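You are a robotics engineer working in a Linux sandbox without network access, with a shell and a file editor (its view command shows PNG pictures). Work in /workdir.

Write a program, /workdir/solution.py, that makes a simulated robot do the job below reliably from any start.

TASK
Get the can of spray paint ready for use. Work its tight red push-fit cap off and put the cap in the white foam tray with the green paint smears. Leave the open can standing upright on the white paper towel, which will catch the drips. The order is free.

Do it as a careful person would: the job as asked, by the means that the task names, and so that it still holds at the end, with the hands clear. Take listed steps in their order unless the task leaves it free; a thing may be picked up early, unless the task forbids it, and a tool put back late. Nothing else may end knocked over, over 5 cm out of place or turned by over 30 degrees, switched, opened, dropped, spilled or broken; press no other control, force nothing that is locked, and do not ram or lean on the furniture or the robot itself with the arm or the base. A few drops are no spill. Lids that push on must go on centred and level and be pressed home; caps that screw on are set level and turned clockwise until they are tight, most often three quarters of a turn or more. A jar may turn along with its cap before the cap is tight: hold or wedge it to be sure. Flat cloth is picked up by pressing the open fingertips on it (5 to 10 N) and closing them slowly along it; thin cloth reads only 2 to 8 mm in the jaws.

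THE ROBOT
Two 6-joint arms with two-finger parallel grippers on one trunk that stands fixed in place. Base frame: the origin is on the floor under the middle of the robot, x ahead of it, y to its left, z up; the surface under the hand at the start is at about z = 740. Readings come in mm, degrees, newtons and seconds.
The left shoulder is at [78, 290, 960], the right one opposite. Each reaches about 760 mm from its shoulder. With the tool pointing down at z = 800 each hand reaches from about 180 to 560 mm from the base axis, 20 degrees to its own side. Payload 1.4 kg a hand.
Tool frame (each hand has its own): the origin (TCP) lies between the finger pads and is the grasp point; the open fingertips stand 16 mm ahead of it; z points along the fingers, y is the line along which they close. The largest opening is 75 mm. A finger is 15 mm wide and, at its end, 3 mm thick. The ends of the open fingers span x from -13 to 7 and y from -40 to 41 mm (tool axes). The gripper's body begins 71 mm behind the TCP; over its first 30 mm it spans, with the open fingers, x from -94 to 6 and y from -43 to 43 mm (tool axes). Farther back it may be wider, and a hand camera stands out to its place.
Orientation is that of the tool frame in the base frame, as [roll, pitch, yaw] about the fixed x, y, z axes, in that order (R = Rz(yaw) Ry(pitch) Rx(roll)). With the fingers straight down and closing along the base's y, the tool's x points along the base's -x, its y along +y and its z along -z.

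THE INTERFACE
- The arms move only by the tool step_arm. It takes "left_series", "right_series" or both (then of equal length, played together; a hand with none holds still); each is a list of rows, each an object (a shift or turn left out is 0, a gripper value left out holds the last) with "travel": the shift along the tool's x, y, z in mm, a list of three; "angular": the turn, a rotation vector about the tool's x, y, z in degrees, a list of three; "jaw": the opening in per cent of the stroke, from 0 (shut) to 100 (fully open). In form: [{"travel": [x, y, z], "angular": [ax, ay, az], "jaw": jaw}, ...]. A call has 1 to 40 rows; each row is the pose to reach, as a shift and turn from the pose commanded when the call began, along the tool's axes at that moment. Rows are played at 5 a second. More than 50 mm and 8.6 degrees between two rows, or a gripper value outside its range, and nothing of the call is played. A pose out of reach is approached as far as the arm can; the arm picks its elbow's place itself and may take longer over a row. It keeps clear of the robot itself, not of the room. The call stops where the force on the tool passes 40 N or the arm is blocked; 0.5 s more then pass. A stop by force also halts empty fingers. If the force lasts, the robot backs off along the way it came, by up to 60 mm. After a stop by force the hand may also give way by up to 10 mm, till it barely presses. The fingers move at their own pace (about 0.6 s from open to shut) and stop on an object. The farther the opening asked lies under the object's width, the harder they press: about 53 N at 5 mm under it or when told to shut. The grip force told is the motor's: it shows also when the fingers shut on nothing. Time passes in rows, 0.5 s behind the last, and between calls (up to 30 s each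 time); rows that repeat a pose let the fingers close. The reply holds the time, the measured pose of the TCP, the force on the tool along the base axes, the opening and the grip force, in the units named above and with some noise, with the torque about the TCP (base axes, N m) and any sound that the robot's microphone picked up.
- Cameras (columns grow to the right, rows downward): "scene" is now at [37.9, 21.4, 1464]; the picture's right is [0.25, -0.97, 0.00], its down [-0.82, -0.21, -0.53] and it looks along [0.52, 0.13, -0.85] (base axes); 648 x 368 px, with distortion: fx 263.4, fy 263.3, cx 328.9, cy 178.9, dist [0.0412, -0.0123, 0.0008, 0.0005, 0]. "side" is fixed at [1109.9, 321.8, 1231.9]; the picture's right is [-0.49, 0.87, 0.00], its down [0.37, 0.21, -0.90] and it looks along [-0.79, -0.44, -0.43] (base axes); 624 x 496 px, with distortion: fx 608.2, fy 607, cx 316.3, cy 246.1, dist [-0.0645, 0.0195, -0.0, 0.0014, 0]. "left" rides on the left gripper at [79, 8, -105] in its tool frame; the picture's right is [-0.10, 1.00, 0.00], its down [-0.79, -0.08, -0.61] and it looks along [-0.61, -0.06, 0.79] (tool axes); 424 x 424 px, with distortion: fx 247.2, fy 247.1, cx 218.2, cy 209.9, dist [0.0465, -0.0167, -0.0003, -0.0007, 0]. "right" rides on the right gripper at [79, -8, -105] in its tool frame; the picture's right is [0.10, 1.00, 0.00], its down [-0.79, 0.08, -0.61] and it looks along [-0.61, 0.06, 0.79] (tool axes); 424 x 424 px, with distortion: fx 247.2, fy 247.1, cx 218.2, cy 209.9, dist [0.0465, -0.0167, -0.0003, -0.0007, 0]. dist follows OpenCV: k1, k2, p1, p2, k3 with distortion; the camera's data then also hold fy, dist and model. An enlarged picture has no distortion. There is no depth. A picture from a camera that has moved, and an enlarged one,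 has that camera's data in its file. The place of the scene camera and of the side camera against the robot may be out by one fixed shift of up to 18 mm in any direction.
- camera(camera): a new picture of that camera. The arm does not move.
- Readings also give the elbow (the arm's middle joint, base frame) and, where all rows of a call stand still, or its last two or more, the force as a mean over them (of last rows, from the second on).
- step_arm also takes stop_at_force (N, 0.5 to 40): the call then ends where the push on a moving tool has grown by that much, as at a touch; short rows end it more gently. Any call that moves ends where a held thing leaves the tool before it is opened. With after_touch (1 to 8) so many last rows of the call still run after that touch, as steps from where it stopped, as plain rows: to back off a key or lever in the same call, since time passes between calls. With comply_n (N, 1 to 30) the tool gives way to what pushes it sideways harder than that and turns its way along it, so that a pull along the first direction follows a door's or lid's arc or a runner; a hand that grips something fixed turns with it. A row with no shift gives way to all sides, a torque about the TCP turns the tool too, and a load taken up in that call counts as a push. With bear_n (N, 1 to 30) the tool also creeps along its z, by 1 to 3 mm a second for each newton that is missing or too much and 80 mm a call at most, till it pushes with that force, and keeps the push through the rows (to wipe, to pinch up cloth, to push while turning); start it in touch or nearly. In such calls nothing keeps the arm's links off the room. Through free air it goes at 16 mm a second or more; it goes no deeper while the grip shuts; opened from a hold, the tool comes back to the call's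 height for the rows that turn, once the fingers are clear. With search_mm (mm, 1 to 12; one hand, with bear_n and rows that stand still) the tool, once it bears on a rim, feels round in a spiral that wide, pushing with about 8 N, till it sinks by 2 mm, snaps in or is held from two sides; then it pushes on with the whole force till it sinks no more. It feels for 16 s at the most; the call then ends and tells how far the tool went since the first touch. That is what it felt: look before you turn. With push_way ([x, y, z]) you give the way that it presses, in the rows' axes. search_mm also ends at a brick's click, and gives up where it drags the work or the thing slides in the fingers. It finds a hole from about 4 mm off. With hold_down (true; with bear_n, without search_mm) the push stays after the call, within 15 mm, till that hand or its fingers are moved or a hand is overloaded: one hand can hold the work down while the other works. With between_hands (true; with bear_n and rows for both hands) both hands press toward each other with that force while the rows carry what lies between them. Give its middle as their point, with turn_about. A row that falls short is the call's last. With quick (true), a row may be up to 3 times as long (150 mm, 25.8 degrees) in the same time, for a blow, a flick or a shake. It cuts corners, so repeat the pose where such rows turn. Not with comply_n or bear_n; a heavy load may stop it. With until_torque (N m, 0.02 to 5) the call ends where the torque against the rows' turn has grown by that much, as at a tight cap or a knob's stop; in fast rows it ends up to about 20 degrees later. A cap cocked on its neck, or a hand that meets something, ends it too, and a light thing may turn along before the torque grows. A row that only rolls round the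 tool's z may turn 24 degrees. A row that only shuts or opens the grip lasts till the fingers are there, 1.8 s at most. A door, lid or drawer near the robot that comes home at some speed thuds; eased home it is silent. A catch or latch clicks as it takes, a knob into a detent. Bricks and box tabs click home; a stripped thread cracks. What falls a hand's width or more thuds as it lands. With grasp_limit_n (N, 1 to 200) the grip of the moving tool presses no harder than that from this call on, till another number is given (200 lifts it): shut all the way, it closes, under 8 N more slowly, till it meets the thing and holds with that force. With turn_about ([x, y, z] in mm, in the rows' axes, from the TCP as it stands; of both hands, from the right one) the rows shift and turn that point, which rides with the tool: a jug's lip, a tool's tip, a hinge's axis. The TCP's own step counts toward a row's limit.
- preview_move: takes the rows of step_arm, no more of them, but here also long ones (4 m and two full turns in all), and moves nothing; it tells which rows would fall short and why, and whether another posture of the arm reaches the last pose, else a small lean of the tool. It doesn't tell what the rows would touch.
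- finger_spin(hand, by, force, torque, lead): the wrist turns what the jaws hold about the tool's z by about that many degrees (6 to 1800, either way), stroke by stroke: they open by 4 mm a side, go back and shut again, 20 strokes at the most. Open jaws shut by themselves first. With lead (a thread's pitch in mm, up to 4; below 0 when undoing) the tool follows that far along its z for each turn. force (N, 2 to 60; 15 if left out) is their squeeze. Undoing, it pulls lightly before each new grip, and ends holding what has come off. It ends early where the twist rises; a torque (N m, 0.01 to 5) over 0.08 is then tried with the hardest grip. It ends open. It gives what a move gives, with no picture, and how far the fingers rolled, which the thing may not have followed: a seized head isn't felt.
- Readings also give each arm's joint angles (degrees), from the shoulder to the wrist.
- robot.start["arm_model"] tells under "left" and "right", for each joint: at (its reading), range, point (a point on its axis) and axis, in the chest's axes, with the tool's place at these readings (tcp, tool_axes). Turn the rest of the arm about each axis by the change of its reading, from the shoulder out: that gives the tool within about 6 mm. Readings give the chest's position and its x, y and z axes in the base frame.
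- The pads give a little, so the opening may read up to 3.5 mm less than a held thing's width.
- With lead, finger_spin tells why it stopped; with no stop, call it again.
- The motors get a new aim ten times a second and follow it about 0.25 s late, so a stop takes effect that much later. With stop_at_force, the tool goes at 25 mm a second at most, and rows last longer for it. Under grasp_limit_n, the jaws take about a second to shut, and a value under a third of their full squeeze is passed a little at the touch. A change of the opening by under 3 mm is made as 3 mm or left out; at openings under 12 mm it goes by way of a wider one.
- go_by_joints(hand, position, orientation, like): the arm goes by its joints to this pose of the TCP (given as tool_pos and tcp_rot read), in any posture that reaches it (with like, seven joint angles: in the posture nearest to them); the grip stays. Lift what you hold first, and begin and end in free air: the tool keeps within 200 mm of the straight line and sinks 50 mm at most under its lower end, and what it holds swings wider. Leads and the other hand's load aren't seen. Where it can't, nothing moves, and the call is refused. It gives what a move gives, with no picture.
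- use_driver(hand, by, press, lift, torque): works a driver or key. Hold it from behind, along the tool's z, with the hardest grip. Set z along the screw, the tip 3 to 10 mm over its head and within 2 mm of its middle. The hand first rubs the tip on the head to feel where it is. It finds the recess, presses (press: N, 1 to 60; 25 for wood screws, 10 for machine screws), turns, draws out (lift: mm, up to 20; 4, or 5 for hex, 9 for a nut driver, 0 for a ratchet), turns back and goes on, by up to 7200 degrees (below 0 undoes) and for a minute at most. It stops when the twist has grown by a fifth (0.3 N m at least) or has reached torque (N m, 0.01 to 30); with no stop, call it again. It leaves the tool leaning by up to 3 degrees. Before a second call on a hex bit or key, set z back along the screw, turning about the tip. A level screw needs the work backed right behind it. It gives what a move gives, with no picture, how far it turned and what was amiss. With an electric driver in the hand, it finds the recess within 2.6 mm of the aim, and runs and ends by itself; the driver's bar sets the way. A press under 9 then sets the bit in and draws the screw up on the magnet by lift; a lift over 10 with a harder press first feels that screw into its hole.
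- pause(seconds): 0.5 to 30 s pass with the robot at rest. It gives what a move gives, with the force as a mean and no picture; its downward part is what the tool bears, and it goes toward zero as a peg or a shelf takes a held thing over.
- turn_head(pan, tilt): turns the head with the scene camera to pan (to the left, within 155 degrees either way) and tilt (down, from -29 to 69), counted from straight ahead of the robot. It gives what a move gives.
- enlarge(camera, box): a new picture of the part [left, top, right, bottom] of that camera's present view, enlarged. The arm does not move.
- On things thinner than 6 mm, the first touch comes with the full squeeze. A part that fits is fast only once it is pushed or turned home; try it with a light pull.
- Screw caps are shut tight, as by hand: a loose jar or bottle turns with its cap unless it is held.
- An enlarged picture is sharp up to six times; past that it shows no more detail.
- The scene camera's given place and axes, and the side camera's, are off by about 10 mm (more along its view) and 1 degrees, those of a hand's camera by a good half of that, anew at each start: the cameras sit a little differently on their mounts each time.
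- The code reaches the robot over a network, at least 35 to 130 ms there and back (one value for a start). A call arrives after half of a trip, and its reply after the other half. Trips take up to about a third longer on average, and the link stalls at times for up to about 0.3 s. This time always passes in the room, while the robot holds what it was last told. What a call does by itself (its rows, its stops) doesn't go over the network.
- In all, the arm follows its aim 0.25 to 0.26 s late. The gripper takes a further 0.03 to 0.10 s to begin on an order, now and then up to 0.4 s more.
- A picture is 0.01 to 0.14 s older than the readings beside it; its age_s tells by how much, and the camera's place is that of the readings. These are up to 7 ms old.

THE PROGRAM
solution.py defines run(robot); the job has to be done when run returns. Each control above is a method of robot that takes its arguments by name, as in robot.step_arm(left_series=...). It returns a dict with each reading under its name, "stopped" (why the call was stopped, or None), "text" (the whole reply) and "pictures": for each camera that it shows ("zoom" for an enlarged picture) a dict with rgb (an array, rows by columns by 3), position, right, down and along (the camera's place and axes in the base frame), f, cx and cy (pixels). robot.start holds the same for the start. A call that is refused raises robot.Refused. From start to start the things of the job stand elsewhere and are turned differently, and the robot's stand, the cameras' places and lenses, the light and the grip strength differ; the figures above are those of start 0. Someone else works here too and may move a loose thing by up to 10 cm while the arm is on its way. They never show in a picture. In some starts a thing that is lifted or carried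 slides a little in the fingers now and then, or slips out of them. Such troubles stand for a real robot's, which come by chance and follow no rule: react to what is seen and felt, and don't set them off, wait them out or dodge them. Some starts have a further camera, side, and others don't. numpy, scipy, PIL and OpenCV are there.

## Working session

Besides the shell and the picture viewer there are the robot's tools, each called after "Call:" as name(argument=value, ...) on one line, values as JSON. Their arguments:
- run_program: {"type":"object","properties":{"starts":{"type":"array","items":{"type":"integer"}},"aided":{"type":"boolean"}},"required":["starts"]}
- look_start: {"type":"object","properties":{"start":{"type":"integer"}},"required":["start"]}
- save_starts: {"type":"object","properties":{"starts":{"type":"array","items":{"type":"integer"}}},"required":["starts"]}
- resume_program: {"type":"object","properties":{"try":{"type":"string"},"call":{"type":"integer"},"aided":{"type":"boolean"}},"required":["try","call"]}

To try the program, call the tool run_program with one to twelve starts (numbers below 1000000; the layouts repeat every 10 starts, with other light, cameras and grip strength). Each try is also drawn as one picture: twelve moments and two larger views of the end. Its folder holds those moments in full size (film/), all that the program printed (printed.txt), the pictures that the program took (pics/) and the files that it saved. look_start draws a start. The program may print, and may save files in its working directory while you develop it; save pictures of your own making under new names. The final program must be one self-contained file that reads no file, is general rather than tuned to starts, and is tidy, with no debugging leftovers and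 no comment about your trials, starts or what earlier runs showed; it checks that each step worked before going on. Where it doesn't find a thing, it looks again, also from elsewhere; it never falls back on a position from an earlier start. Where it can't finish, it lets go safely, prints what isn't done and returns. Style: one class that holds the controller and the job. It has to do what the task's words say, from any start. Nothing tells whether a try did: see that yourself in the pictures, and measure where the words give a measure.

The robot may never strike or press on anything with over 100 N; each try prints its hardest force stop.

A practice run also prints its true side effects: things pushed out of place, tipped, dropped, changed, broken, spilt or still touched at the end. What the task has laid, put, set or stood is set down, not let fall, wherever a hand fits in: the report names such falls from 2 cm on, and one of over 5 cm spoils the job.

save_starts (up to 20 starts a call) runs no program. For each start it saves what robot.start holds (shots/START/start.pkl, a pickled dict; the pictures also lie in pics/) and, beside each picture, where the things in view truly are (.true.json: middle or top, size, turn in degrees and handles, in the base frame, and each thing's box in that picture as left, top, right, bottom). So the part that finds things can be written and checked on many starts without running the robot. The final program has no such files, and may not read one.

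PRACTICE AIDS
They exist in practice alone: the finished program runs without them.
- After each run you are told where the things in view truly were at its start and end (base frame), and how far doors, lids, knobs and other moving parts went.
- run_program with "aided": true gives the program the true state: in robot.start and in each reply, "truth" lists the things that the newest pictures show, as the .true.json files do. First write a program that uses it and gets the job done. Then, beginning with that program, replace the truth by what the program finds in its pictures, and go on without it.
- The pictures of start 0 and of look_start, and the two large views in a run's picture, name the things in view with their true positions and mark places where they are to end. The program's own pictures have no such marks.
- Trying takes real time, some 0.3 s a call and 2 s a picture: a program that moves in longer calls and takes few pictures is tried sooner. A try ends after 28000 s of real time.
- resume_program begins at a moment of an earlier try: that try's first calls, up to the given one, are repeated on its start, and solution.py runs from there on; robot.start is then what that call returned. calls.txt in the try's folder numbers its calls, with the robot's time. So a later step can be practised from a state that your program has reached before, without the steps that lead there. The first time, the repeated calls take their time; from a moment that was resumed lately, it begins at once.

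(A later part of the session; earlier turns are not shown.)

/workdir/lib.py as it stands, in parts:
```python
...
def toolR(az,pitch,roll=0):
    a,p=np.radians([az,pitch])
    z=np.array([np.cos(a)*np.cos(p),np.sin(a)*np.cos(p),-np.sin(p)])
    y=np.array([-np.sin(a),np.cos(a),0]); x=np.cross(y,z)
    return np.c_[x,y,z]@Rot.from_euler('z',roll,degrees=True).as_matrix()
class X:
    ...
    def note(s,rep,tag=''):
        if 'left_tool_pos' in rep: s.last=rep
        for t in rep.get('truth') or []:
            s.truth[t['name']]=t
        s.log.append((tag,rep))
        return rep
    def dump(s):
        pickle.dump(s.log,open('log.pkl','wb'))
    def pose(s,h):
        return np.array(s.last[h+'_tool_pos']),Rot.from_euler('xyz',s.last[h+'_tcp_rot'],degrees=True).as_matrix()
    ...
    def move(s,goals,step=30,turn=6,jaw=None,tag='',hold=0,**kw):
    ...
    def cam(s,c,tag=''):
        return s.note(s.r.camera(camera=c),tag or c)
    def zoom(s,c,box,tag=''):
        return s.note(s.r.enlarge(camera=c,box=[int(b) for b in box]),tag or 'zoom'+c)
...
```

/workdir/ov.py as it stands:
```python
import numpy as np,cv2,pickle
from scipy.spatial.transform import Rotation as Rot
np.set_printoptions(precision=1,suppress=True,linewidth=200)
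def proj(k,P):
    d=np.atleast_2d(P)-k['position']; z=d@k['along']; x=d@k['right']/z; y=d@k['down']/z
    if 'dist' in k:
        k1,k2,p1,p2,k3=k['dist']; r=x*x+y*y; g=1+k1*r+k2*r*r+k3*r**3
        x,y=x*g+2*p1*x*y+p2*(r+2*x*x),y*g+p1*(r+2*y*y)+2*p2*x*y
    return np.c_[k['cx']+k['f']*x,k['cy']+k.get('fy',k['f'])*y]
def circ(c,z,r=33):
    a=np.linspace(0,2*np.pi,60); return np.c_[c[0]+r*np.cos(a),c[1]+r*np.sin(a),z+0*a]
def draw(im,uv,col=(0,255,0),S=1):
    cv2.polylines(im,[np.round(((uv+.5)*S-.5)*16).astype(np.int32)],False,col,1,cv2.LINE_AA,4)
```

View /workdir/v/a.png

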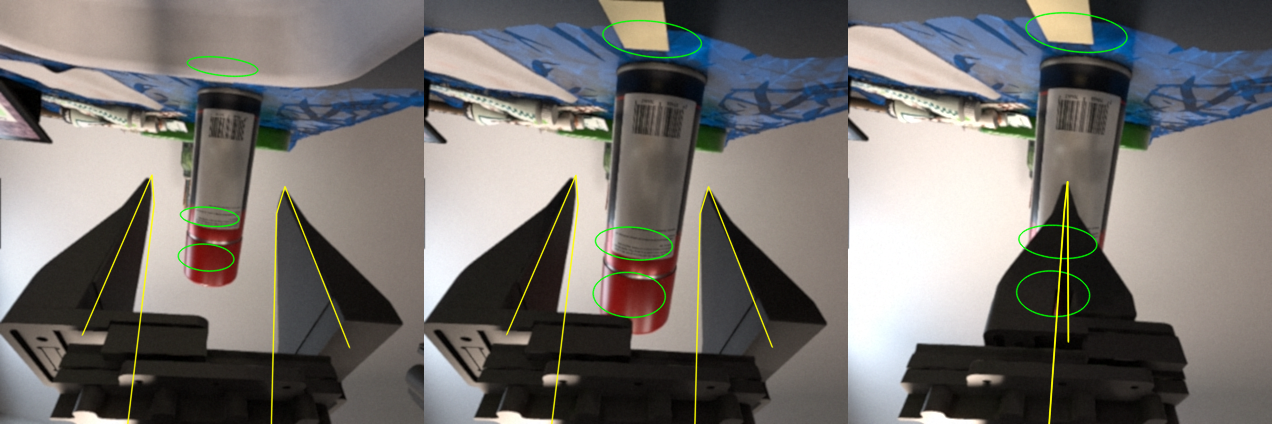

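```bash
cd /workdir; python3 -c "
from ov import *
rows=[]
for s in range(0,12):
    st=pickle.load(open(f'shots/{s}/start.pkl','rb')); ims=[]
    for h in ('left','right'):
        k=st['pictures'][h]; im=(255*(k['rgb']/255.)**0.6).astype(np.uint8)
        p=np.array(st[h+'_tool_pos']);R=Rot.from_euler('xyz',st[h+'_tcp_rot'],degrees=True).as_matrix()
        for sg in (-1,1): draw(im,proj(k,p+np.array([[7,sg*37.5,-71],[7,sg*37.5,16],[-13,sg*37.5,16]])@R.T),(255,255,0))
        ims.append(im[150:400:1,:][::1])
    rows.append(np.hstack(ims))
im=np.hstack([np.vstack(rows[:5]),np.vstack(rows[5:10])])
cv2.imwrite('v/a.png',cv2.resize(im,None,fx=.85,fy=.85,interpolation=cv2.INTER_AREA)[...,::-1])
"
```

```text
(no output)
```

View /workdir/v/a.png

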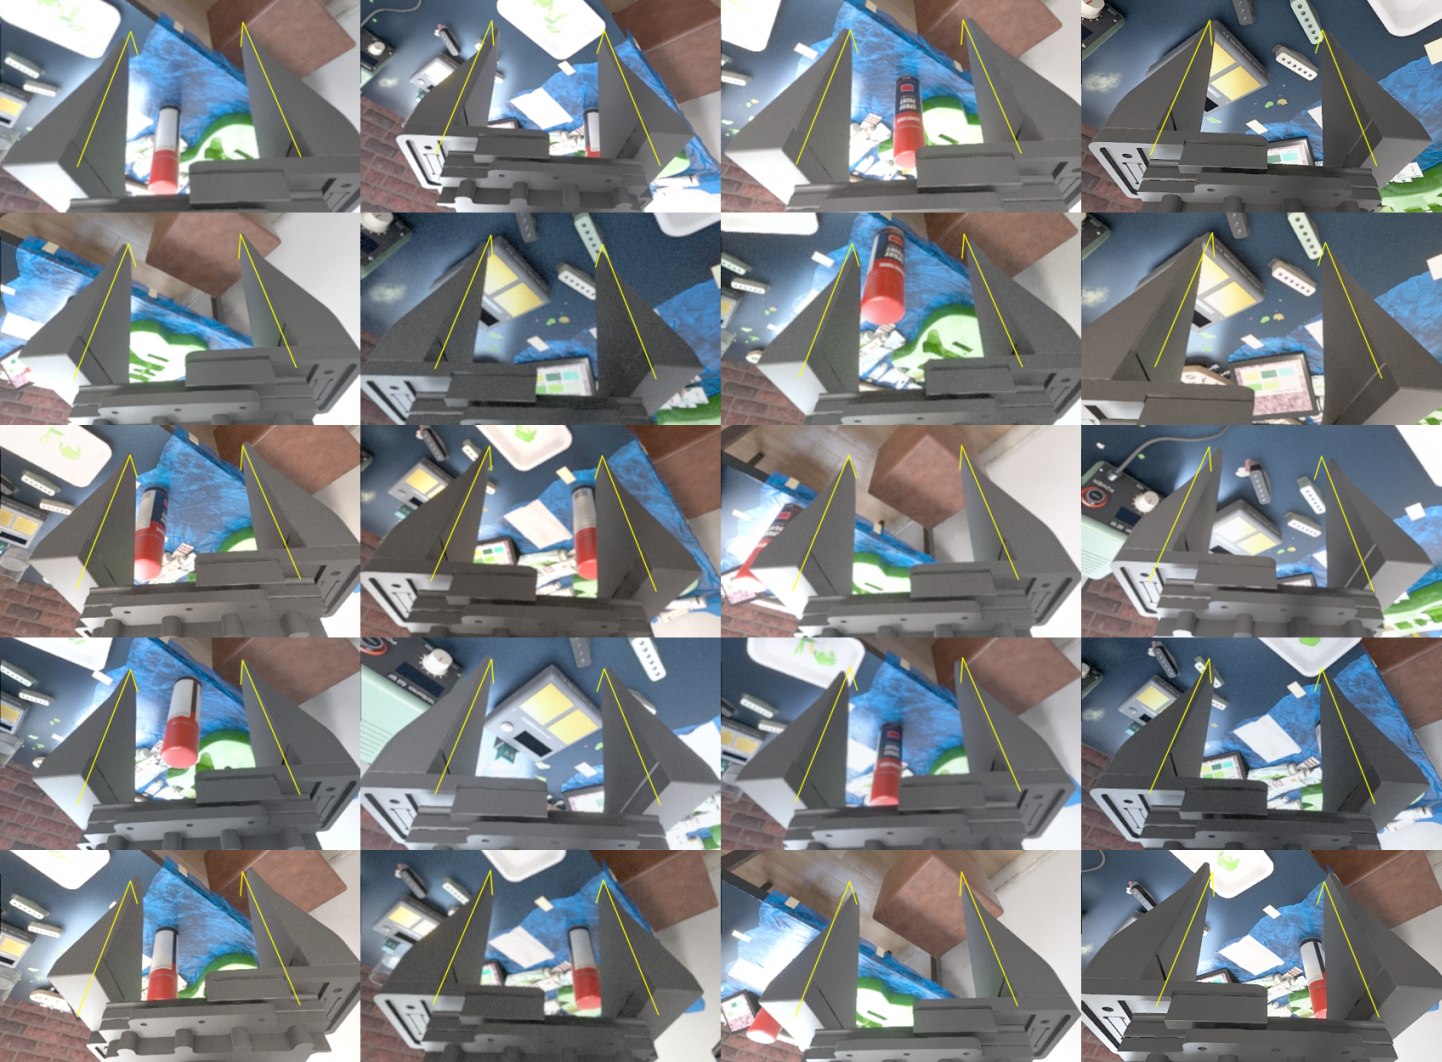

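```bash
cd /workdir; cat > e2.py <<'E'
def run(robot):
    x=X(robot)
    x.move({'left':([280,430,1030],toolR(20,80)),'right':([280,-430,1030],toolR(-20,80))},tag='park')
    x.note(robot.turn_head(pan=0,tilt=50))
    x.cam('scene','wide')
    c=np.array(x.truth['spray can']['centre'])
    k=x.log[-1][1]['pictures']['scene']
    def zs(P,half,tag):
        d=np.array(P)-k['position']; z=d@k['along']; u=k['cx']+k['f']*(d@k['right'])/z; v=k['cy']+k['f']*(d@k['down'])/z
        h=half*k['f']/z
        x.zoom('scene',[u-h*1.76,v-h,u+h*1.76,v+h],tag)
    zs(c,130,'zcan'); zs([550,-20,740],330,'zall')
    x.cam('left','parkL'); x.cam('right','parkR')
    x.move({'left':([480,430,1060],toolR(30,10)),'right':([480,-230,1060],toolR(40,10))},tag='wall')
    for j in (100,50,0):
        x.move({'left':x.pose('left'),'right':x.pose('right')},jaw=j,hold=4,tag='jaw')
        x.cam('left','calL'); x.cam('right','calR')
    x.move({'left':([280,430,1030],toolR(20,80))},tag='park',jaw=100)
    az=np.degrees(np.arctan2(c[1]+300,c[0]-60)); R=toolR(az,15); u=np.array([np.cos(np.radians(az)),np.sin(np.radians(az)),0])
    g=np.array([c[0],c[1],870.])
    x.move({'right':(g-u*140+[0,0,60],R)},tag='pre',jaw=100)
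    x.cam('right','bodyR')
    x.move({'right':(g-u*130,R)},tag='pre2')
    x.cam('right','bodyR')
    x.move({'right':(g-u*75,R)},tag='pre3')
    x.cam('right','bodyR')
    x.move({'right':(g-u*140+[0,0,100],R)},tag='pre')
    x.move({'right':([280,-430,1030],toolR(-20,80))},tag='park')
    az=np.degrees(np.arctan2(c[1]-300,c[0]-60)); r=np.hypot(c[1]-300,c[0]-60)
    R=toolR(az,55 if r<590 else 35); g=np.array([c[0],c[1],925.])
    for b in (140,75):
        x.move({'left':(g-R[:,2]*b,R)},tag='cap')
        x.cam('left','capL')
    x.dump()
E
cat lib.py e2.py > solution.py
```

```text
(no output)
```

Call:
run_program(starts=[0,1,2,3,4,5,6,7,8,9], aided=true)

```text
start 0: the program ran to its end; ended at 35 s after 30 calls; force stops 0; side effects: none; picture: runs/003_start0/film.png
truly, at the start (base frame, mm): spray can middle [713.0, 68.0, 830.0], turned 30.0 degrees; white foam tray middle [387.0, -101.0, 751.0], turned -127.0 degrees; stained paper towel middle [729.0, -88.0, 742.0], its own corners [[756.0, 15.0, 741.0], [625.0, -101.0, 741.0], [704.0, -191.0, 741.0], [835.0, -75.0, 741.0]], 100% lying open; mint spare pickup middle [511.0, -242.0, 749.0], turned -141.0 degrees; black spare pickup middle [494.0, -330.0, 749.0], turned -159.0 degrees; lid middle [713.0, 68.0, 913.0], turned 30.0 degrees; cream spare pickup middle [584.0, -239.0, 749.0], turned -118.0 degrees
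truly, at the end (base frame, mm): spray can middle [713.0, 68.0, 830.0], turned 30.0 degrees; white foam tray middle [387.0, -101.0, 751.0], turned -127.0 degrees; stained paper towel middle [729.0, -88.0, 742.0], its own corners [[756.0, 15.0, 741.0], [625.0, -101.0, 741.0], [704.0, -191.0, 741.0], [835.0, -75.0, 741.0]], 100% lying open; lid middle [713.0, 68.0, 913.0], turned 30.0 degrees; large ribbed tube cap middle [824.0, 1.0, 759.0], turned 35.0 degrees; light copper paint tube middle [867.0, -3.0, 771.0], turned 35.0 degrees; turquoise paint tube middle [842.0, 29.0, 747.0], turned -131.0 degrees; small smooth tube cap middle [875.0, 89.0, 755.0], turned 44.0 degrees; mars black paint tube middle [867.0, 54.0, 757.0], turned -140.0 degrees; soldering iron lead middle [373.0, -465.0, 748.0]; sap green paint tube middle [911.0, 52.0, 748.0], turned 44.0 degrees; leaf green paint tube middle [878.0, -77.0, 751.0], turned 35.0 degrees; soldering station power button middle [487.0, -534.0, 804.0], slid to -0.0 (shut 0.0, open 2.0); small fluted tube cap middle [903.0, -32.0, 754.0], turned 36.0 degrees; soldering iron middle [425.0, -651.0, 778.0], turned -135.0 degrees; potentiometer in its wooden jig middle [269.0, -650.0, 755.0], turned -149.0 degrees
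truly, parts that move: soldering station power button slides from 0 (shut) to 2 (open) mm: -0 at the start, -0 to -0 on the way, -0 at the end; temperature dial turns from 0 (shut) to 270 (open) degrees: 135 at the start, 135 to 135 on the way, 135 at the end; tester power button slides from 0 (shut) to 2 (open) mm: -0 at the start, -0 to -0 on the way, -0 at the end
park left t 3.0 err [-3.5 -1.4 -1.4] [ 0.2  0.5 -0. ] F [-2.6, -1.9, -1.6] gap 74.9 None
park right t 3.0 err [-3.1  1.6  1.3] [-0.1  0.7 -0.2] F [-4.2, 4.4, -5.5] gap 74.9 None
wall left t 8.8 err [1.5 1.9 5.7] [-0.5 -0.6  0.1] F [-3.8, 1.0, 0.3] gap 74.9 None
wall right t 8.8 err [ 1.4 -5.   7.4] [-0.2 -1.4 -0.4] F [2.4, -0.9, 3.7] gap 74.9 None
jaw left t 10.4 err [ 0.   0.  -0.1] [0. 0. 0.] F [-0.6, -0.1, 1.0] gap 74.9 None
jaw right t 10.4 err [-0.1  0.4 -0.3] [-0.1  0.1  0.1] F [0.1, -2.0, 2.0] gap 74.9 None
jaw left t 12.5 err [0.4 0.3 0.8] [ 0.  -0.2  0. ] F [-0.9, 1.0, 2.1] gap 38.1 None
jaw right t 12.5 err [0.  0.4 0.3] [ 0.2  0.  -0. ] F [-1.4, -0.6, 1.9] gap 38.1 None
jaw left t 14.6 err [ 0.  -0.3 -0.2] [ 0.   0.  -0.1] F [0.2, 1.1, 1.0] gap 0.0 None
jaw right t 14.6 err [ 0.   0.  -0.2] [-0.1 -0.1 -0.1] F [-0.3, -0.2, 0.7] gap 0.0 None
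park left t 17.9 err [ 0.1 -1.2 -2.7] [0.4 0.1 0.3] F [-0.6, -2.1, -2.1] gap 74.9 None
pre right t 20.6 err [-3.7  3.7  0.3] [ 0.4 -0.   0.8] F [-5.7, -4.3, 1.1] gap 74.6 None
pre2 right t 21.9 err [-3.   1.2 -3. ] [-0.2  0.9  0.5] F [-3.2, -1.2, 2.6] gap 74.6 None
pre3 right t 23.1 err [1.6 0.5 4.9] [ 0.5 -0.9 -0.3] F [-9.3, -5.6, 2.0] gap 74.6 None
pre right t 24.7 err [ 6.1  1.5 -9.7] [-0.3  0.5 -0.4] F [4.2, 2.2, -2.3] gap 74.6 None
park right t 29.1 err [-3.4  0.5  4. ] [0.2 0.  0. ] F [2.9, 0.1, 0.6] gap 74.6 None
cap left t 33.0 err [-5.5  2.   1.1] [-0.3  0.7  0.4] F [-8.5, 3.5, -2.4] gap 74.9 None
cap left t 34.4 err [ 5.2 -0.9  5.3] [-0.2 -1.2 -0.2] F [-11.1, 3.9, -2.0] gap 74.9 None

start 1: the program ran to its end; ended at 31 s after 30 calls; force stops 0; side effects: none; picture: runs/003_start1/film.png
truly, at the start (base frame, mm): spray can middle [553.0, 120.0, 830.0], turned 101.0 degrees; white foam tray middle [305.0, -135.0, 751.0], turned 135.0 degrees; stained paper towel middle [659.0, -88.0, 742.0], its own corners [[685.0, 14.0, 741.0], [554.0, -101.0, 741.0], [633.0, -191.0, 741.0], [764.0, -75.0, 741.0]], 100% lying open; black spare pickup middle [423.0, -330.0, 749.0], turned -159.0 degrees; mint spare pickup middle [440.0, -242.0, 749.0], turned -141.0 degrees; cream spare pickup middle [514.0, -239.0, 749.0], turned -118.0 degrees; coil tester middle [560.0, -376.0, 758.0], turned -135.0 degrees; tester power button middle [552.0, -421.0, 776.0], slid to -0.0 (shut 0.0, open 2.0); temperature dial middle [450.0, -492.0, 777.0], turned to 135.0 degrees (shut 0.0, open 270.0); soldering iron lead middle [302.0, -465.0, 748.0]; 9 V cell middle [608.0, -424.0, 773.0], turned -135.0 degrees; soldering station middle [484.0, -554.0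, 789.0], turned -135.0 degrees; rinsing glass middle [693.0, -438.0, 786.0], turned -135.0 degrees; tablet middle [798.0, -220.0, 780.0], turned -154.0 degrees; potentiometer in its wooden jig middle [198.0, -651.0, 755.0], turned -149.0 degrees; near third tuning key middle [799.0, -349.0, 747.0], turned to -0.0 degrees (shut 0.0, open 360.0)
truly, at the end (base frame, mm): spray can middle [553.0, 120.0, 830.0], turned 101.0 degrees; white foam tray middle [305.0, -135.0, 751.0], turned 135.0 degrees; stained paper towel middle [659.0, -88.0, 742.0], its own corners [[685.0, 14.0, 741.0], [554.0, -101.0, 741.0], [633.0, -191.0, 741.0], [764.0, -75.0, 741.0]], 100% lying open; lid middle [553.0, 120.0, 913.0], turned 101.0 degrees; soldering iron lead middle [302.0, -465.0, 748.0]; soldering station power button middle [417.0, -534.0, 804.0], slid to -0.0 (shut 0.0, open 2.0); temperature dial middle [450.0, -492.0, 777.0], turned to 135.0 degrees (shut 0.0, open 270.0); soldering iron middle [354.0, -651.0, 778.0], turned -135.0 degrees; black spare pickup middle [423.0, -330.0, 749.0], turned -159.0 degrees; small fluted tube cap middle [760.0, 48.0, 763.0], turned 35.0 degrees; soldering station middle [484.0, -554.0, 789.0], turned -135.0 degrees; large ribbed tube cap middle [753.0, 0.0, 759.0], turned 35.0 degrees; potentiometer in its wooden jig middle [198.0, -651.0, 755.0], turned -149.0 degrees; small smooth tube cap middle [804.0, 89.0, 755.0], turned 44.0 degrees; turquoise paint tube middle [771.0, 28.0, 747.0], turned -131.0 degrees; light copper paint tube middle [797.0, -3.0, 771.0], turned 35.0 degrees
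truly, parts that move: tester power button slides from 0 (shut) to 2 (open) mm: -0 at the start, -0 to -0 on the way, -0 at the end; temperature dial turns from 0 (shut) to 270 (open) degrees: 135 at the start, 135 to 135 on the way, 135 at the end; near third tuning key turns from 0 (shut) to 360 (open) degrees: -0 at the start, -0 to -0 on the way, -0 at the end; soldering station power button slides from 0 (shut) to 2 (open) mm: -0 at the start, -0 to -0 on the way, -0 at the end
park left t 2.2 err [-1.7  2.9 -2.1] [-0.1  0.6 -0.2] F [3.2, 2.8, 2.0] gap 75.0 None
park right t 2.2 err [ 0.2  2.  -2.8] [-0.2  0.5  0. ] F [1.0, 0.3, -1.3] gap 75.0 None
wall left t 7.6 err [ 1.4 -3.4  7.5] [-0.  -1.1  0.2] F [-0.6, 1.1, 2.0] gap 75.0 None
wall right t 7.6 err [-2.1 -4.1  8.3] [-0.1 -0.9 -0.5] F [0.9, 0.0, 3.8] gap 75.0 None
jaw left t 9.2 err [ 0.   0.  -0.2] [-0.1  0.1  0. ] F [-0.4, 0.8, 1.7] gap 75.0 None
jaw right t 9.2 err [0.3 0.7 0.2] [-0.  -0.   0.1] F [0.4, -0.8, 1.5] gap 75.0 None
jaw left t 11.1 err [ 0.   0.2 -0.1] [-0. -0.  0.] F [-0.1, 0.2, 0.6] gap 38.0 None
jaw right t 11.1 err [ 0.2  0.3 -0.4] [0.2 0.1 0.1] F [0.1, 0.0, 2.4] gap 38.0 None
jaw left t 13.1 err [-0.1  0.2 -0.1] [0. 0. 0.] F [-1.0, 0.9, 1.3] gap 0.0 None
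jaw right t 13.1 err [-0.4 -0.1 -0.8] [-0.1  0.1 -0. ] F [0.4, 0.3, -0.2] gap 0.0 None
park left t 16.2 err [ 1.   0.1 -2.9] [ 0.3  0.3 -0. ] F [-2.8, -2.4, -4.7] gap 74.5 None
pre right t 18.8 err [-5.   0.7 -0.3] [-0.1  0.6  0.2] F [-4.7, -4.5, 1.5] gap 75.0 None
pre2 right t 20.1 err [0.8 0.3 1.7] [0.  0.3 0.2] F [-3.1, -2.2, 2.6] gap 75.0 None
pre3 right t 21.1 err [ 2.7 -0.6  2.7] [ 0.8 -0.9 -0.1] F [-4.1, -3.4, 3.7] gap 75.0 None
pre right t 22.6 err [ 3.5  2.9 -8.2] [-0.1  0.1  0.2] F [5.4, 3.4, -2.0] gap 75.0 None
park right t 26.6 err [-3.2  2.   8.3] [-0.1 -0.4 -0. ] F [0.8, 1.3, -0.1] gap 75.0 None
cap left t 29.6 err [-6.3  3.   3.3] [-0.4  0.5  0.4] F [-7.5, 3.4, -4.9] gap 74.5 None
cap left t 30.8 err [ 2.8 -0.4  0.9] [-0.3 -0.1  0.2] F [-6.2, 2.5, -1.5] gap 74.5 None

start 2: the program ran to its end; ended at 30 s after 30 calls; force stops 0; side effects: none; picture: runs/003_start2/film.png
truly, at the start (base frame, mm): spray can middle [516.0, 10.0, 830.0], turned -175.0 degrees; white foam tray middle [342.0, -161.0, 751.0], turned 42.0 degrees; stained paper towel middle [659.0, -88.0, 742.0], its own corners [[685.0, 14.0, 741.0], [554.0, -101.0, 741.0], [633.0, -191.0, 741.0], [764.0, -75.0, 741.0]], 100% lying open; lid middle [516.0, 10.0, 913.0], turned -175.0 degrees; mint spare pickup middle [440.0, -242.0, 749.0], turned -141.0 degrees; black spare pickup middle [423.0, -330.0, 749.0], turned -159.0 degrees; cream spare pickup middle [514.0, -239.0, 749.0], turned -118.0 degrees
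truly, at the end (base frame, mm): spray can middle [516.0, 10.0, 830.0], turned -175.0 degrees; white foam tray middle [342.0, -161.0, 751.0], turned 42.0 degrees; stained paper towel middle [659.0, -88.0, 742.0], its own corners [[685.0, 14.0, 741.0], [554.0, -101.0, 741.0], [633.0, -191.0, 741.0], [764.0, -75.0, 741.0]], 100% lying open; lid middle [516.0, 10.0, 913.0], turned -175.0 degrees; soldering iron lead middle [302.0, -465.0, 748.0]; soldering station power button middle [417.0, -534.0, 804.0], slid to -0.0 (shut 0.0, open 2.0); temperature dial middle [450.0, -492.0, 777.0], turned to 135.0 degrees (shut 0.0, open 270.0); black spare pickup middle [423.0, -330.0, 749.0], turned -159.0 degrees; soldering iron middle [354.0, -651.0, 778.0], turned -135.0 degrees; soldering station middle [484.0, -554.0, 789.0], turned -135.0 degrees; large ribbed tube cap middle [753.0, 0.0, 759.0], turned 35.0 degrees; small fluted tube cap middle [760.0, 48.0, 763.0], turned 35.0 degrees; cream spare pickup middle [514.0, -239.0, 749.0], turned -118.0 degrees; mint spare pickup middle [440.0, -242.0, 749.0], turned -141.0 degrees; potentiometer in its wooden jig middle [198.0, -651.0, 755.0], turned -149.0 degrees; tester power button middle [552.0, -421.0, 776.0], slid to -0.0 (shut 0.0, open 2.0)
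truly, parts that move: soldering station power button slides from 0 (shut) to 2 (open) mm: -0 at the start, -0 to -0 on the way, -0 at the end; temperature dial turns from 0 (shut) to 270 (open) degrees: 135 at the start, 135 to 135 on the way, 135 at the end; tester power button slides from 0 (shut) to 2 (open) mm: -0 at the start, -0 to -0 on the way, -0 at the end
park left t 3.0 err [-2.3 -1.5 -0.3] [ 0.4  0.1 -0. ] F [-3.9, -3.4, -4.3] gap 75.0 None
park right t 3.0 err [-1.6  0.5 -1.5] [ 0.   0.4 -0.1] F [-3.0, 2.7, -2.8] gap 75.0 None
wall left t 8.3 err [1.3 1.7 5.8] [-0.8 -0.5 -0.2] F [-0.4, 0.2, 1.9] gap 75.0 None
wall right t 8.3 err [ 0.  -1.9  6.5] [-0.4 -0.9 -0.3] F [-2.0, 0.0, 2.0] gap 75.0 None
jaw left t 9.8 err [-0.1 -0.1 -0.1] [0.  0.  0.1] F [-1.0, 0.9, 2.0] gap 75.0 None
jaw right t 9.8 err [-0.1 -0.1 -0.3] [ 0.  0. -0.] F [-0.6, -0.8, 1.6] gap 75.0 None
jaw left t 11.7 err [-0.1  0.3 -0.3] [ 0.3 -0.  -0.1] F [-1.2, -0.5, 1.9] gap 37.9 None
jaw right t 11.7 err [-0.2  0.5 -0.9] [0.1 0.1 0.1] F [1.2, -0.8, 1.5] gap 37.9 None
jaw left t 13.6 err [-0.1  0.3 -0.1] [-0.1  0.1  0.1] F [-0.1, -0.6, 1.9] gap 0.0 None
jaw right t 13.6 err [-0.2  0.1 -0.8] [-0.1  0.2  0.1] F [-0.3, -0.6, 1.3] gap 0.0 None
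park left t 16.7 err [ 0.2 -3.4 -4.3] [0.3 0.2 0.2] F [0.8, -0.7, -1.0] gap 75.0 None
pre right t 18.8 err [-0.6  0.8  2.4] [ 0.2 -0.4  0.5] F [0.1, -2.0, 0.3] gap 75.0 None
pre2 right t 20.0 err [-1.8  0.7 -1.9] [0.  0.3 0.1] F [-1.7, -2.6, 4.1] gap 75.0 None
pre3 right t 21.0 err [1.1 0.1 2.7] [ 0.4 -0.3  0.1] F [-3.4, -3.1, 2.7] gap 75.0 None
pre right t 22.5 err [ 3.5  1.8 -3. ] [-0.1  0.3 -0.1] F [2.4, 1.0, -1.8] gap 75.0 None
park right t 25.8 err [-2.9  4.3  2.3] [-0.2 -0.2 -0. ] F [-3.6, 2.7, -4.1] gap 75.0 None
cap left t 29.2 err [-1.1  4.   6.2] [-0.4  0.   0.1] F [-3.2, 2.3, -2.7] gap 75.0 None
cap left t 30.4 err [ 0.7 -0.7  3.4] [-0.8 -0.6 -0.2] F [-5.4, 3.8, -0.6] gap 75.0 None

start 3: the program ran to its end; ended at 32 s after 30 calls; force stops 0; side effects: none; picture: runs/003_start3/film.png
truly, at the start (base frame, mm): spray can middle [501.0, 233.0, 830.0], turned 48.0 degrees; white foam tray middle [330.0, -3.0, 751.0], turned -122.0 degrees; stained paper towel middle [659.0, -17.0, 742.0], its own corners [[685.0, 85.0, 741.0], [554.0, -31.0, 741.0], [633.0, -120.0, 741.0], [764.0, -5.0, 741.0]], 100% lying open; black spare pickup middle [423.0, -259.0, 749.0], turned -159.0 degrees; temperature dial middle [450.0, -421.0, 777.0], turned to 135.0 degrees (shut 0.0, open 270.0); soldering station power button middle [417.0, -463.0, 804.0], slid to -0.0 (shut 0.0, open 2.0); mint spare pickup middle [440.0, -171.0, 749.0], turned -141.0 degrees; soldering iron lead middle [302.0, -395.0, 748.0]; tester power button middle [552.0, -350.0, 776.0], slid to -0.0 (shut 0.0, open 2.0); coil tester middle [560.0, -305.0, 758.0], turned -135.0 degrees; cream spare pickup middle [514.0, -168.0, 749.0], turned -118.0 degrees; soldering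 station middle [484.0, -484.0, 789.0], turned -135.0 degrees; 9 V cell middle [608.0, -354.0, 773.0], turned -135.0 degrees; lid middle [501.0, 233.0, 913.0], turned 48.0 degrees; soldering iron middle [354.0, -581.0, 778.0], turned -135.0 degrees; soldering iron stand middle [359.0, -585.0, 768.0], turned -135.0 degrees
truly, at the end (base frame, mm): spray can middle [501.0, 233.0, 830.0], turned 48.0 degrees; white foam tray middle [330.0, -3.0, 751.0], turned -122.0 degrees; stained paper towel middle [659.0, -17.0, 742.0], its own corners [[685.0, 85.0, 741.0], [554.0, -31.0, 741.0], [633.0, -120.0, 741.0], [764.0, -5.0, 741.0]], 100% lying open; lid middle [501.0, 233.0, 913.0], turned 48.0 degrees; soldering station power button middle [417.0, -463.0, 804.0], slid to -0.0 (shut 0.0, open 2.0); soldering iron lead middle [302.0, -395.0, 748.0]; soldering iron middle [354.0, -581.0, 778.0], turned -135.0 degrees; temperature dial middle [450.0, -421.0, 777.0], turned to 135.0 degrees (shut 0.0, open 270.0); soldering station middle [484.0, -484.0, 789.0], turned -135.0 degrees; potentiometer in its wooden jig middle [198.0, -580.0, 755.0], turned -149.0 degrees; soldering iron stand middle [359.0, -585.0, 768.0], turned -135.0 degrees; black spare pickup middle [423.0, -259.0, 749.0], turned -159.0 degrees; tester power button middle [552.0, -350.0, 776.0], slid to -0.0 (shut 0.0, open 2.0); reel of solder middle [314.0, -686.0, 760.0], turned -124.0 degrees; green paint dropper bottle middle [180.0, -697.0, 774.0], turned -110.0 degrees; small fluted tube cap middle [760.0, 119.0, 763.0], turned 35.0 degrees
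truly, parts that move: temperature dial turns from 0 (shut) to 270 (open) degrees: 135 at the start, 135 to 135 on the way, 135 at the end; soldering station power button slides from 0 (shut) to 2 (open) mm: -0 at the start, -0 to -0 on the way, -0 at the end; tester power button slides from 0 (shut) to 2 (open) mm: -0 at the start, -0 to -0 on the way, -0 at the end
park left t 2.2 err [-1.3 -2.2  0. ] [-0.   0.6  0. ] F [-3.6, -3.5, -4.3] gap 75.0 None
park right t 2.2 err [-1.5  2.8 -2.7] [ 0.1  0.5 -0. ] F [-0.3, 0.9, -2.6] gap 75.0 None
wall left t 7.8 err [0.  2.  5.9] [-0.2 -1.  -0.1] F [-0.3, -0.4, 3.8] gap 75.0 None
wall right t 7.8 err [ 1.4 -6.   8.6] [-0.5 -1.1 -0.6] F [-0.4, -0.9, 2.3] gap 75.0 None
jaw left t 9.3 err [ 0.  -0.1  0.1] [-0. -0.  0.] F [0.0, 1.0, 1.9] gap 75.0 None
jaw right t 9.3 err [-0.1  0.  -0.1] [ 0.  0. -0.] F [-0.1, -0.9, 1.2] gap 75.0 None
jaw left t 11.2 err [ 0.  -0.2 -0.1] [-0. -0.  0.] F [-0.1, 0.6, 0.8] gap 38.1 None
jaw right t 11.2 err [ 0.8  0.1 -0.6] [ 0.1 -0.   0.1] F [0.1, -0.3, 2.1] gap 38.1 None
jaw left t 13.1 err [-0.1  0.1 -0.1] [ 0.  0. -0.] F [0.1, 0.6, 1.2] gap 0.0 None
jaw right t 13.1 err [ 0.   0.9 -0.3] [-0.1 -0.1  0. ] F [0.3, -0.3, 0.2] gap 0.0 None
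park left t 16.4 err [ 0.4 -2.  -3.9] [0.3 0.3 0.2] F [-2.4, -2.1, -2.4] gap 75.0 None
pre right t 19.8 err [-5.7 -1.   2. ] [0.4 0.3 0.5] F [-4.1, -3.4, 0.1] gap 75.0 None
pre2 right t 21.0 err [-0.9  0.5 -1.3] [-0.1  0.6  0.1] F [-3.0, -2.6, 3.5] gap 75.0 None
pre3 right t 22.2 err [0.4 2.6 4.6] [ 0.5 -0.3 -0.2] F [-1.2, -2.5, 3.7] gap 75.0 None
pre right t 23.6 err [ 2.8  2.1 -9.9] [-0.6  0.2 -0.1] F [1.5, 2.3, -3.0] gap 75.0 None
park right t 28.2 err [-1.1  1.2  2.7] [ 0.1 -0.6  0.4] F [-2.9, 3.3, -3.4] gap 75.0 None
cap left t 30.6 err [-1.7  1.2  0. ] [-0.2  0.4 -0.1] F [2.9, 1.1, 1.8] gap 75.0 None
cap left t 31.8 err [2.3 0.4 6.3] [-0.3 -0.5 -0.1] F [0.0, 1.0, 3.6] gap 75.0 None

start 4: the program ran to its end; ended at 31 s after 30 calls; force stops 0; side effects: none; picture: runs/003_start4/film.png
truly, at the start (base frame, mm): spray can middle [600.0, 28.0, 830.0], turned 40.0 degrees; white foam tray middle [313.0, -161.0, 751.0], turned -144.0 degrees; stained paper towel middle [694.0, -123.0, 742.0], its own corners [[721.0, -21.0, 741.0], [589.0, -137.0, 741.0], [669.0, -226.0, 741.0], [800.0, -110.0, 741.0]], 100% lying open; lid middle [600.0, 28.0, 913.0], turned 40.0 degrees; mint spare pickup middle [476.0, -277.0, 749.0], turned -141.0 degrees; black spare pickup middle [459.0, -365.0, 749.0], turned -159.0 degrees; cream spare pickup middle [549.0, -274.0, 749.0], turned -118.0 degrees
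truly, at the end (base frame, mm): spray can middle [600.0, 28.0, 830.0], turned 40.0 degrees; white foam tray middle [313.0, -161.0, 751.0], turned -144.0 degrees; stained paper towel middle [694.0, -123.0, 742.0], its own corners [[721.0, -21.0, 741.0], [589.0, -137.0, 741.0], [669.0, -226.0, 741.0], [800.0, -110.0, 741.0]], 100% lying open; lid middle [600.0, 28.0, 913.0], turned 40.0 degrees; soldering iron lead middle [338.0, -501.0, 748.0]; soldering station power button middle [452.0, -569.0, 804.0], slid to -0.0 (shut 0.0, open 2.0); small fluted tube cap middle [795.0, 13.0, 763.0], turned 35.0 degrees; large ribbed tube cap middle [789.0, -35.0, 759.0], turned 35.0 degrees; temperature dial middle [485.0, -527.0, 777.0], turned to 135.0 degrees (shut 0.0, open 270.0); black spare pickup middle [459.0, -365.0, 749.0], turned -159.0 degrees; turquoise paint tube middle [806.0, -7.0, 747.0], turned -131.0 degrees; soldering iron middle [390.0, -687.0, 778.0], turned -135.0 degrees; light copper paint tube middle [832.0, -38.0, 771.0], turned 35.0 degrees; small smooth tube cap middle [840.0, 54.0, 755.0], turned 44.0 degrees; mars black paint tube middle [831.0, 19.0, 757.0], turned -140.0 degrees; potentiometer in its wooden jig middle [233.0, -686.0, 755.0], turned -149.0 degrees
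truly, parts that move: soldering station power button slides from 0 (shut) to 2 (open) mm: -0 at the start, -0 to -0 on the way, -0 at the end; temperature dial turns from 0 (shut) to 270 (open) degrees: 135 at the start, 135 to 135 on the way, 135 at the end; tester power button slides from 0 (shut) to 2 (open) mm: -0 at the start, -0 to -0 on the way, -0 at the end
park left t 3.0 err [-3.4 -2.6 -2.1] [0.1 0.6 0.3] F [-3.5, -2.2, -3.2] gap 75.0 None
park right t 3.0 err [-2.9  1.5 -0.8] [ 0.1  0.5 -0.1] F [-2.1, 2.8, -1.5] gap 75.0 None
wall left t 8.2 err [1.2 1.3 7.9] [-0.2 -0.7 -0.3] F [-1.7, 0.0, 0.4] gap 75.0 None
wall right t 8.2 err [ 2.5 -3.2  6.6] [-0.3 -0.9 -0.3] F [-1.6, -0.5, 1.5] gap 75.0 None
jaw left t 9.7 err [ 0.  -0.1 -0.2] [0. 0. 0.] F [1.0, 0.2, 1.7] gap 75.0 None
jaw right t 9.7 err [ 0.1 -0.1 -0.3] [-0.1  0.1  0. ] F [-0.3, -1.2, 1.6] gap 75.0 None
jaw left t 11.8 err [ 0.   0.1 -0.2] [ 0.  -0.2  0. ] F [-0.1, 0.7, 1.2] gap 37.9 None
jaw right t 11.8 err [ 0.3  0.3 -1.2] [0.2 0.2 0.2] F [0.6, 0.6, 1.8] gap 37.9 None
jaw left t 13.9 err [-0.1  0.3 -0.1] [ 0.  0. -0.] F [-0.5, 0.3, 0.9] gap 0.0 None
jaw right t 13.9 err [0.  0.1 0.1] [-0.1 -0.1  0. ] F [0.0, -0.3, 2.4] gap 0.0 None
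park left t 17.0 err [ 1.5 -1.  -3.7] [0.2 0.3 0.1] F [-3.0, -2.6, -3.1] gap 75.0 None
pre right t 19.2 err [-3.8  0.5 -3.3] [-0.2  0.7  0.6] F [-5.2, -4.4, 0.5] gap 74.8 None
pre2 right t 20.2 err [-0.2  1.8  2.3] [ 0.4 -0.3  0.1] F [-0.9, -2.3, 3.2] gap 74.8 None
pre3 right t 21.2 err [1.7 1.4 2.5] [ 0.4 -0.6 -0.3] F [-4.2, -3.1, 1.6] gap 74.8 None
pre right t 22.6 err [ 5.3  0.8 -2.1] [ 0.2 -0.2 -0.3] F [3.3, 3.6, -1.4] gap 74.8 None
park right t 26.2 err [-2.4  0.5  3.7] [-0.4  0.6 -0.1] F [-3.8, 3.9, -5.3] gap 74.8 None
cap left t 29.7 err [-3.   3.1  0.9] [-0.3  0.6  0.4] F [1.5, -0.2, 0.6] gap 75.0 None
cap left t 30.9 err [-2.1  0.2  1.8] [ 0.   0.2 -0.1] F [-5.1, 3.4, -1.0] gap 75.0 None

start 5: the program ran to its end; ended at 34 s after 30 calls; force stops 0; side effects: none; picture: runs/003_start5/film.png
truly, at the start (base frame, mm): spray can middle [600.0, 175.0, 830.0], turned -92.0 degrees; white foam tray middle [330.0, -116.0, 751.0], turned 141.0 degrees; stained paper towel middle [659.0, -88.0, 742.0], its own corners [[685.0, 14.0, 741.0], [554.0, -101.0, 741.0], [633.0, -191.0, 741.0], [764.0, -75.0, 741.0]], 100% lying open; black spare pickup middle [423.0, -330.0, 749.0], turned -159.0 degrees; mint spare pickup middle [440.0, -242.0, 749.0], turned -141.0 degrees; cream spare pickup middle [514.0, -239.0, 749.0], turned -118.0 degrees; coil tester middle [560.0, -376.0, 758.0], turned -135.0 degrees; tester power button middle [552.0, -421.0, 776.0], slid to -0.0 (shut 0.0, open 2.0); temperature dial middle [450.0, -492.0, 777.0], turned to 135.0 degrees (shut 0.0, open 270.0); soldering iron lead middle [302.0, -465.0, 748.0]; soldering station power button middle [417.0, -534.0, 804.0], slid to -0.0 (shut 0.0, open 2.0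); soldering station middle [484.0, -554.0, 789.0], turned -135.0 degrees; rinsing glass middle [693.0, -438.0, 786.0], turned -135.0 degrees; lid middle [600.0, 175.0, 913.0], turned -92.0 degrees; soldering iron middle [354.0, -651.0, 778.0], turned -135.0 degrees; tablet middle [798.0, -220.0, 780.0], turned -154.0 degrees
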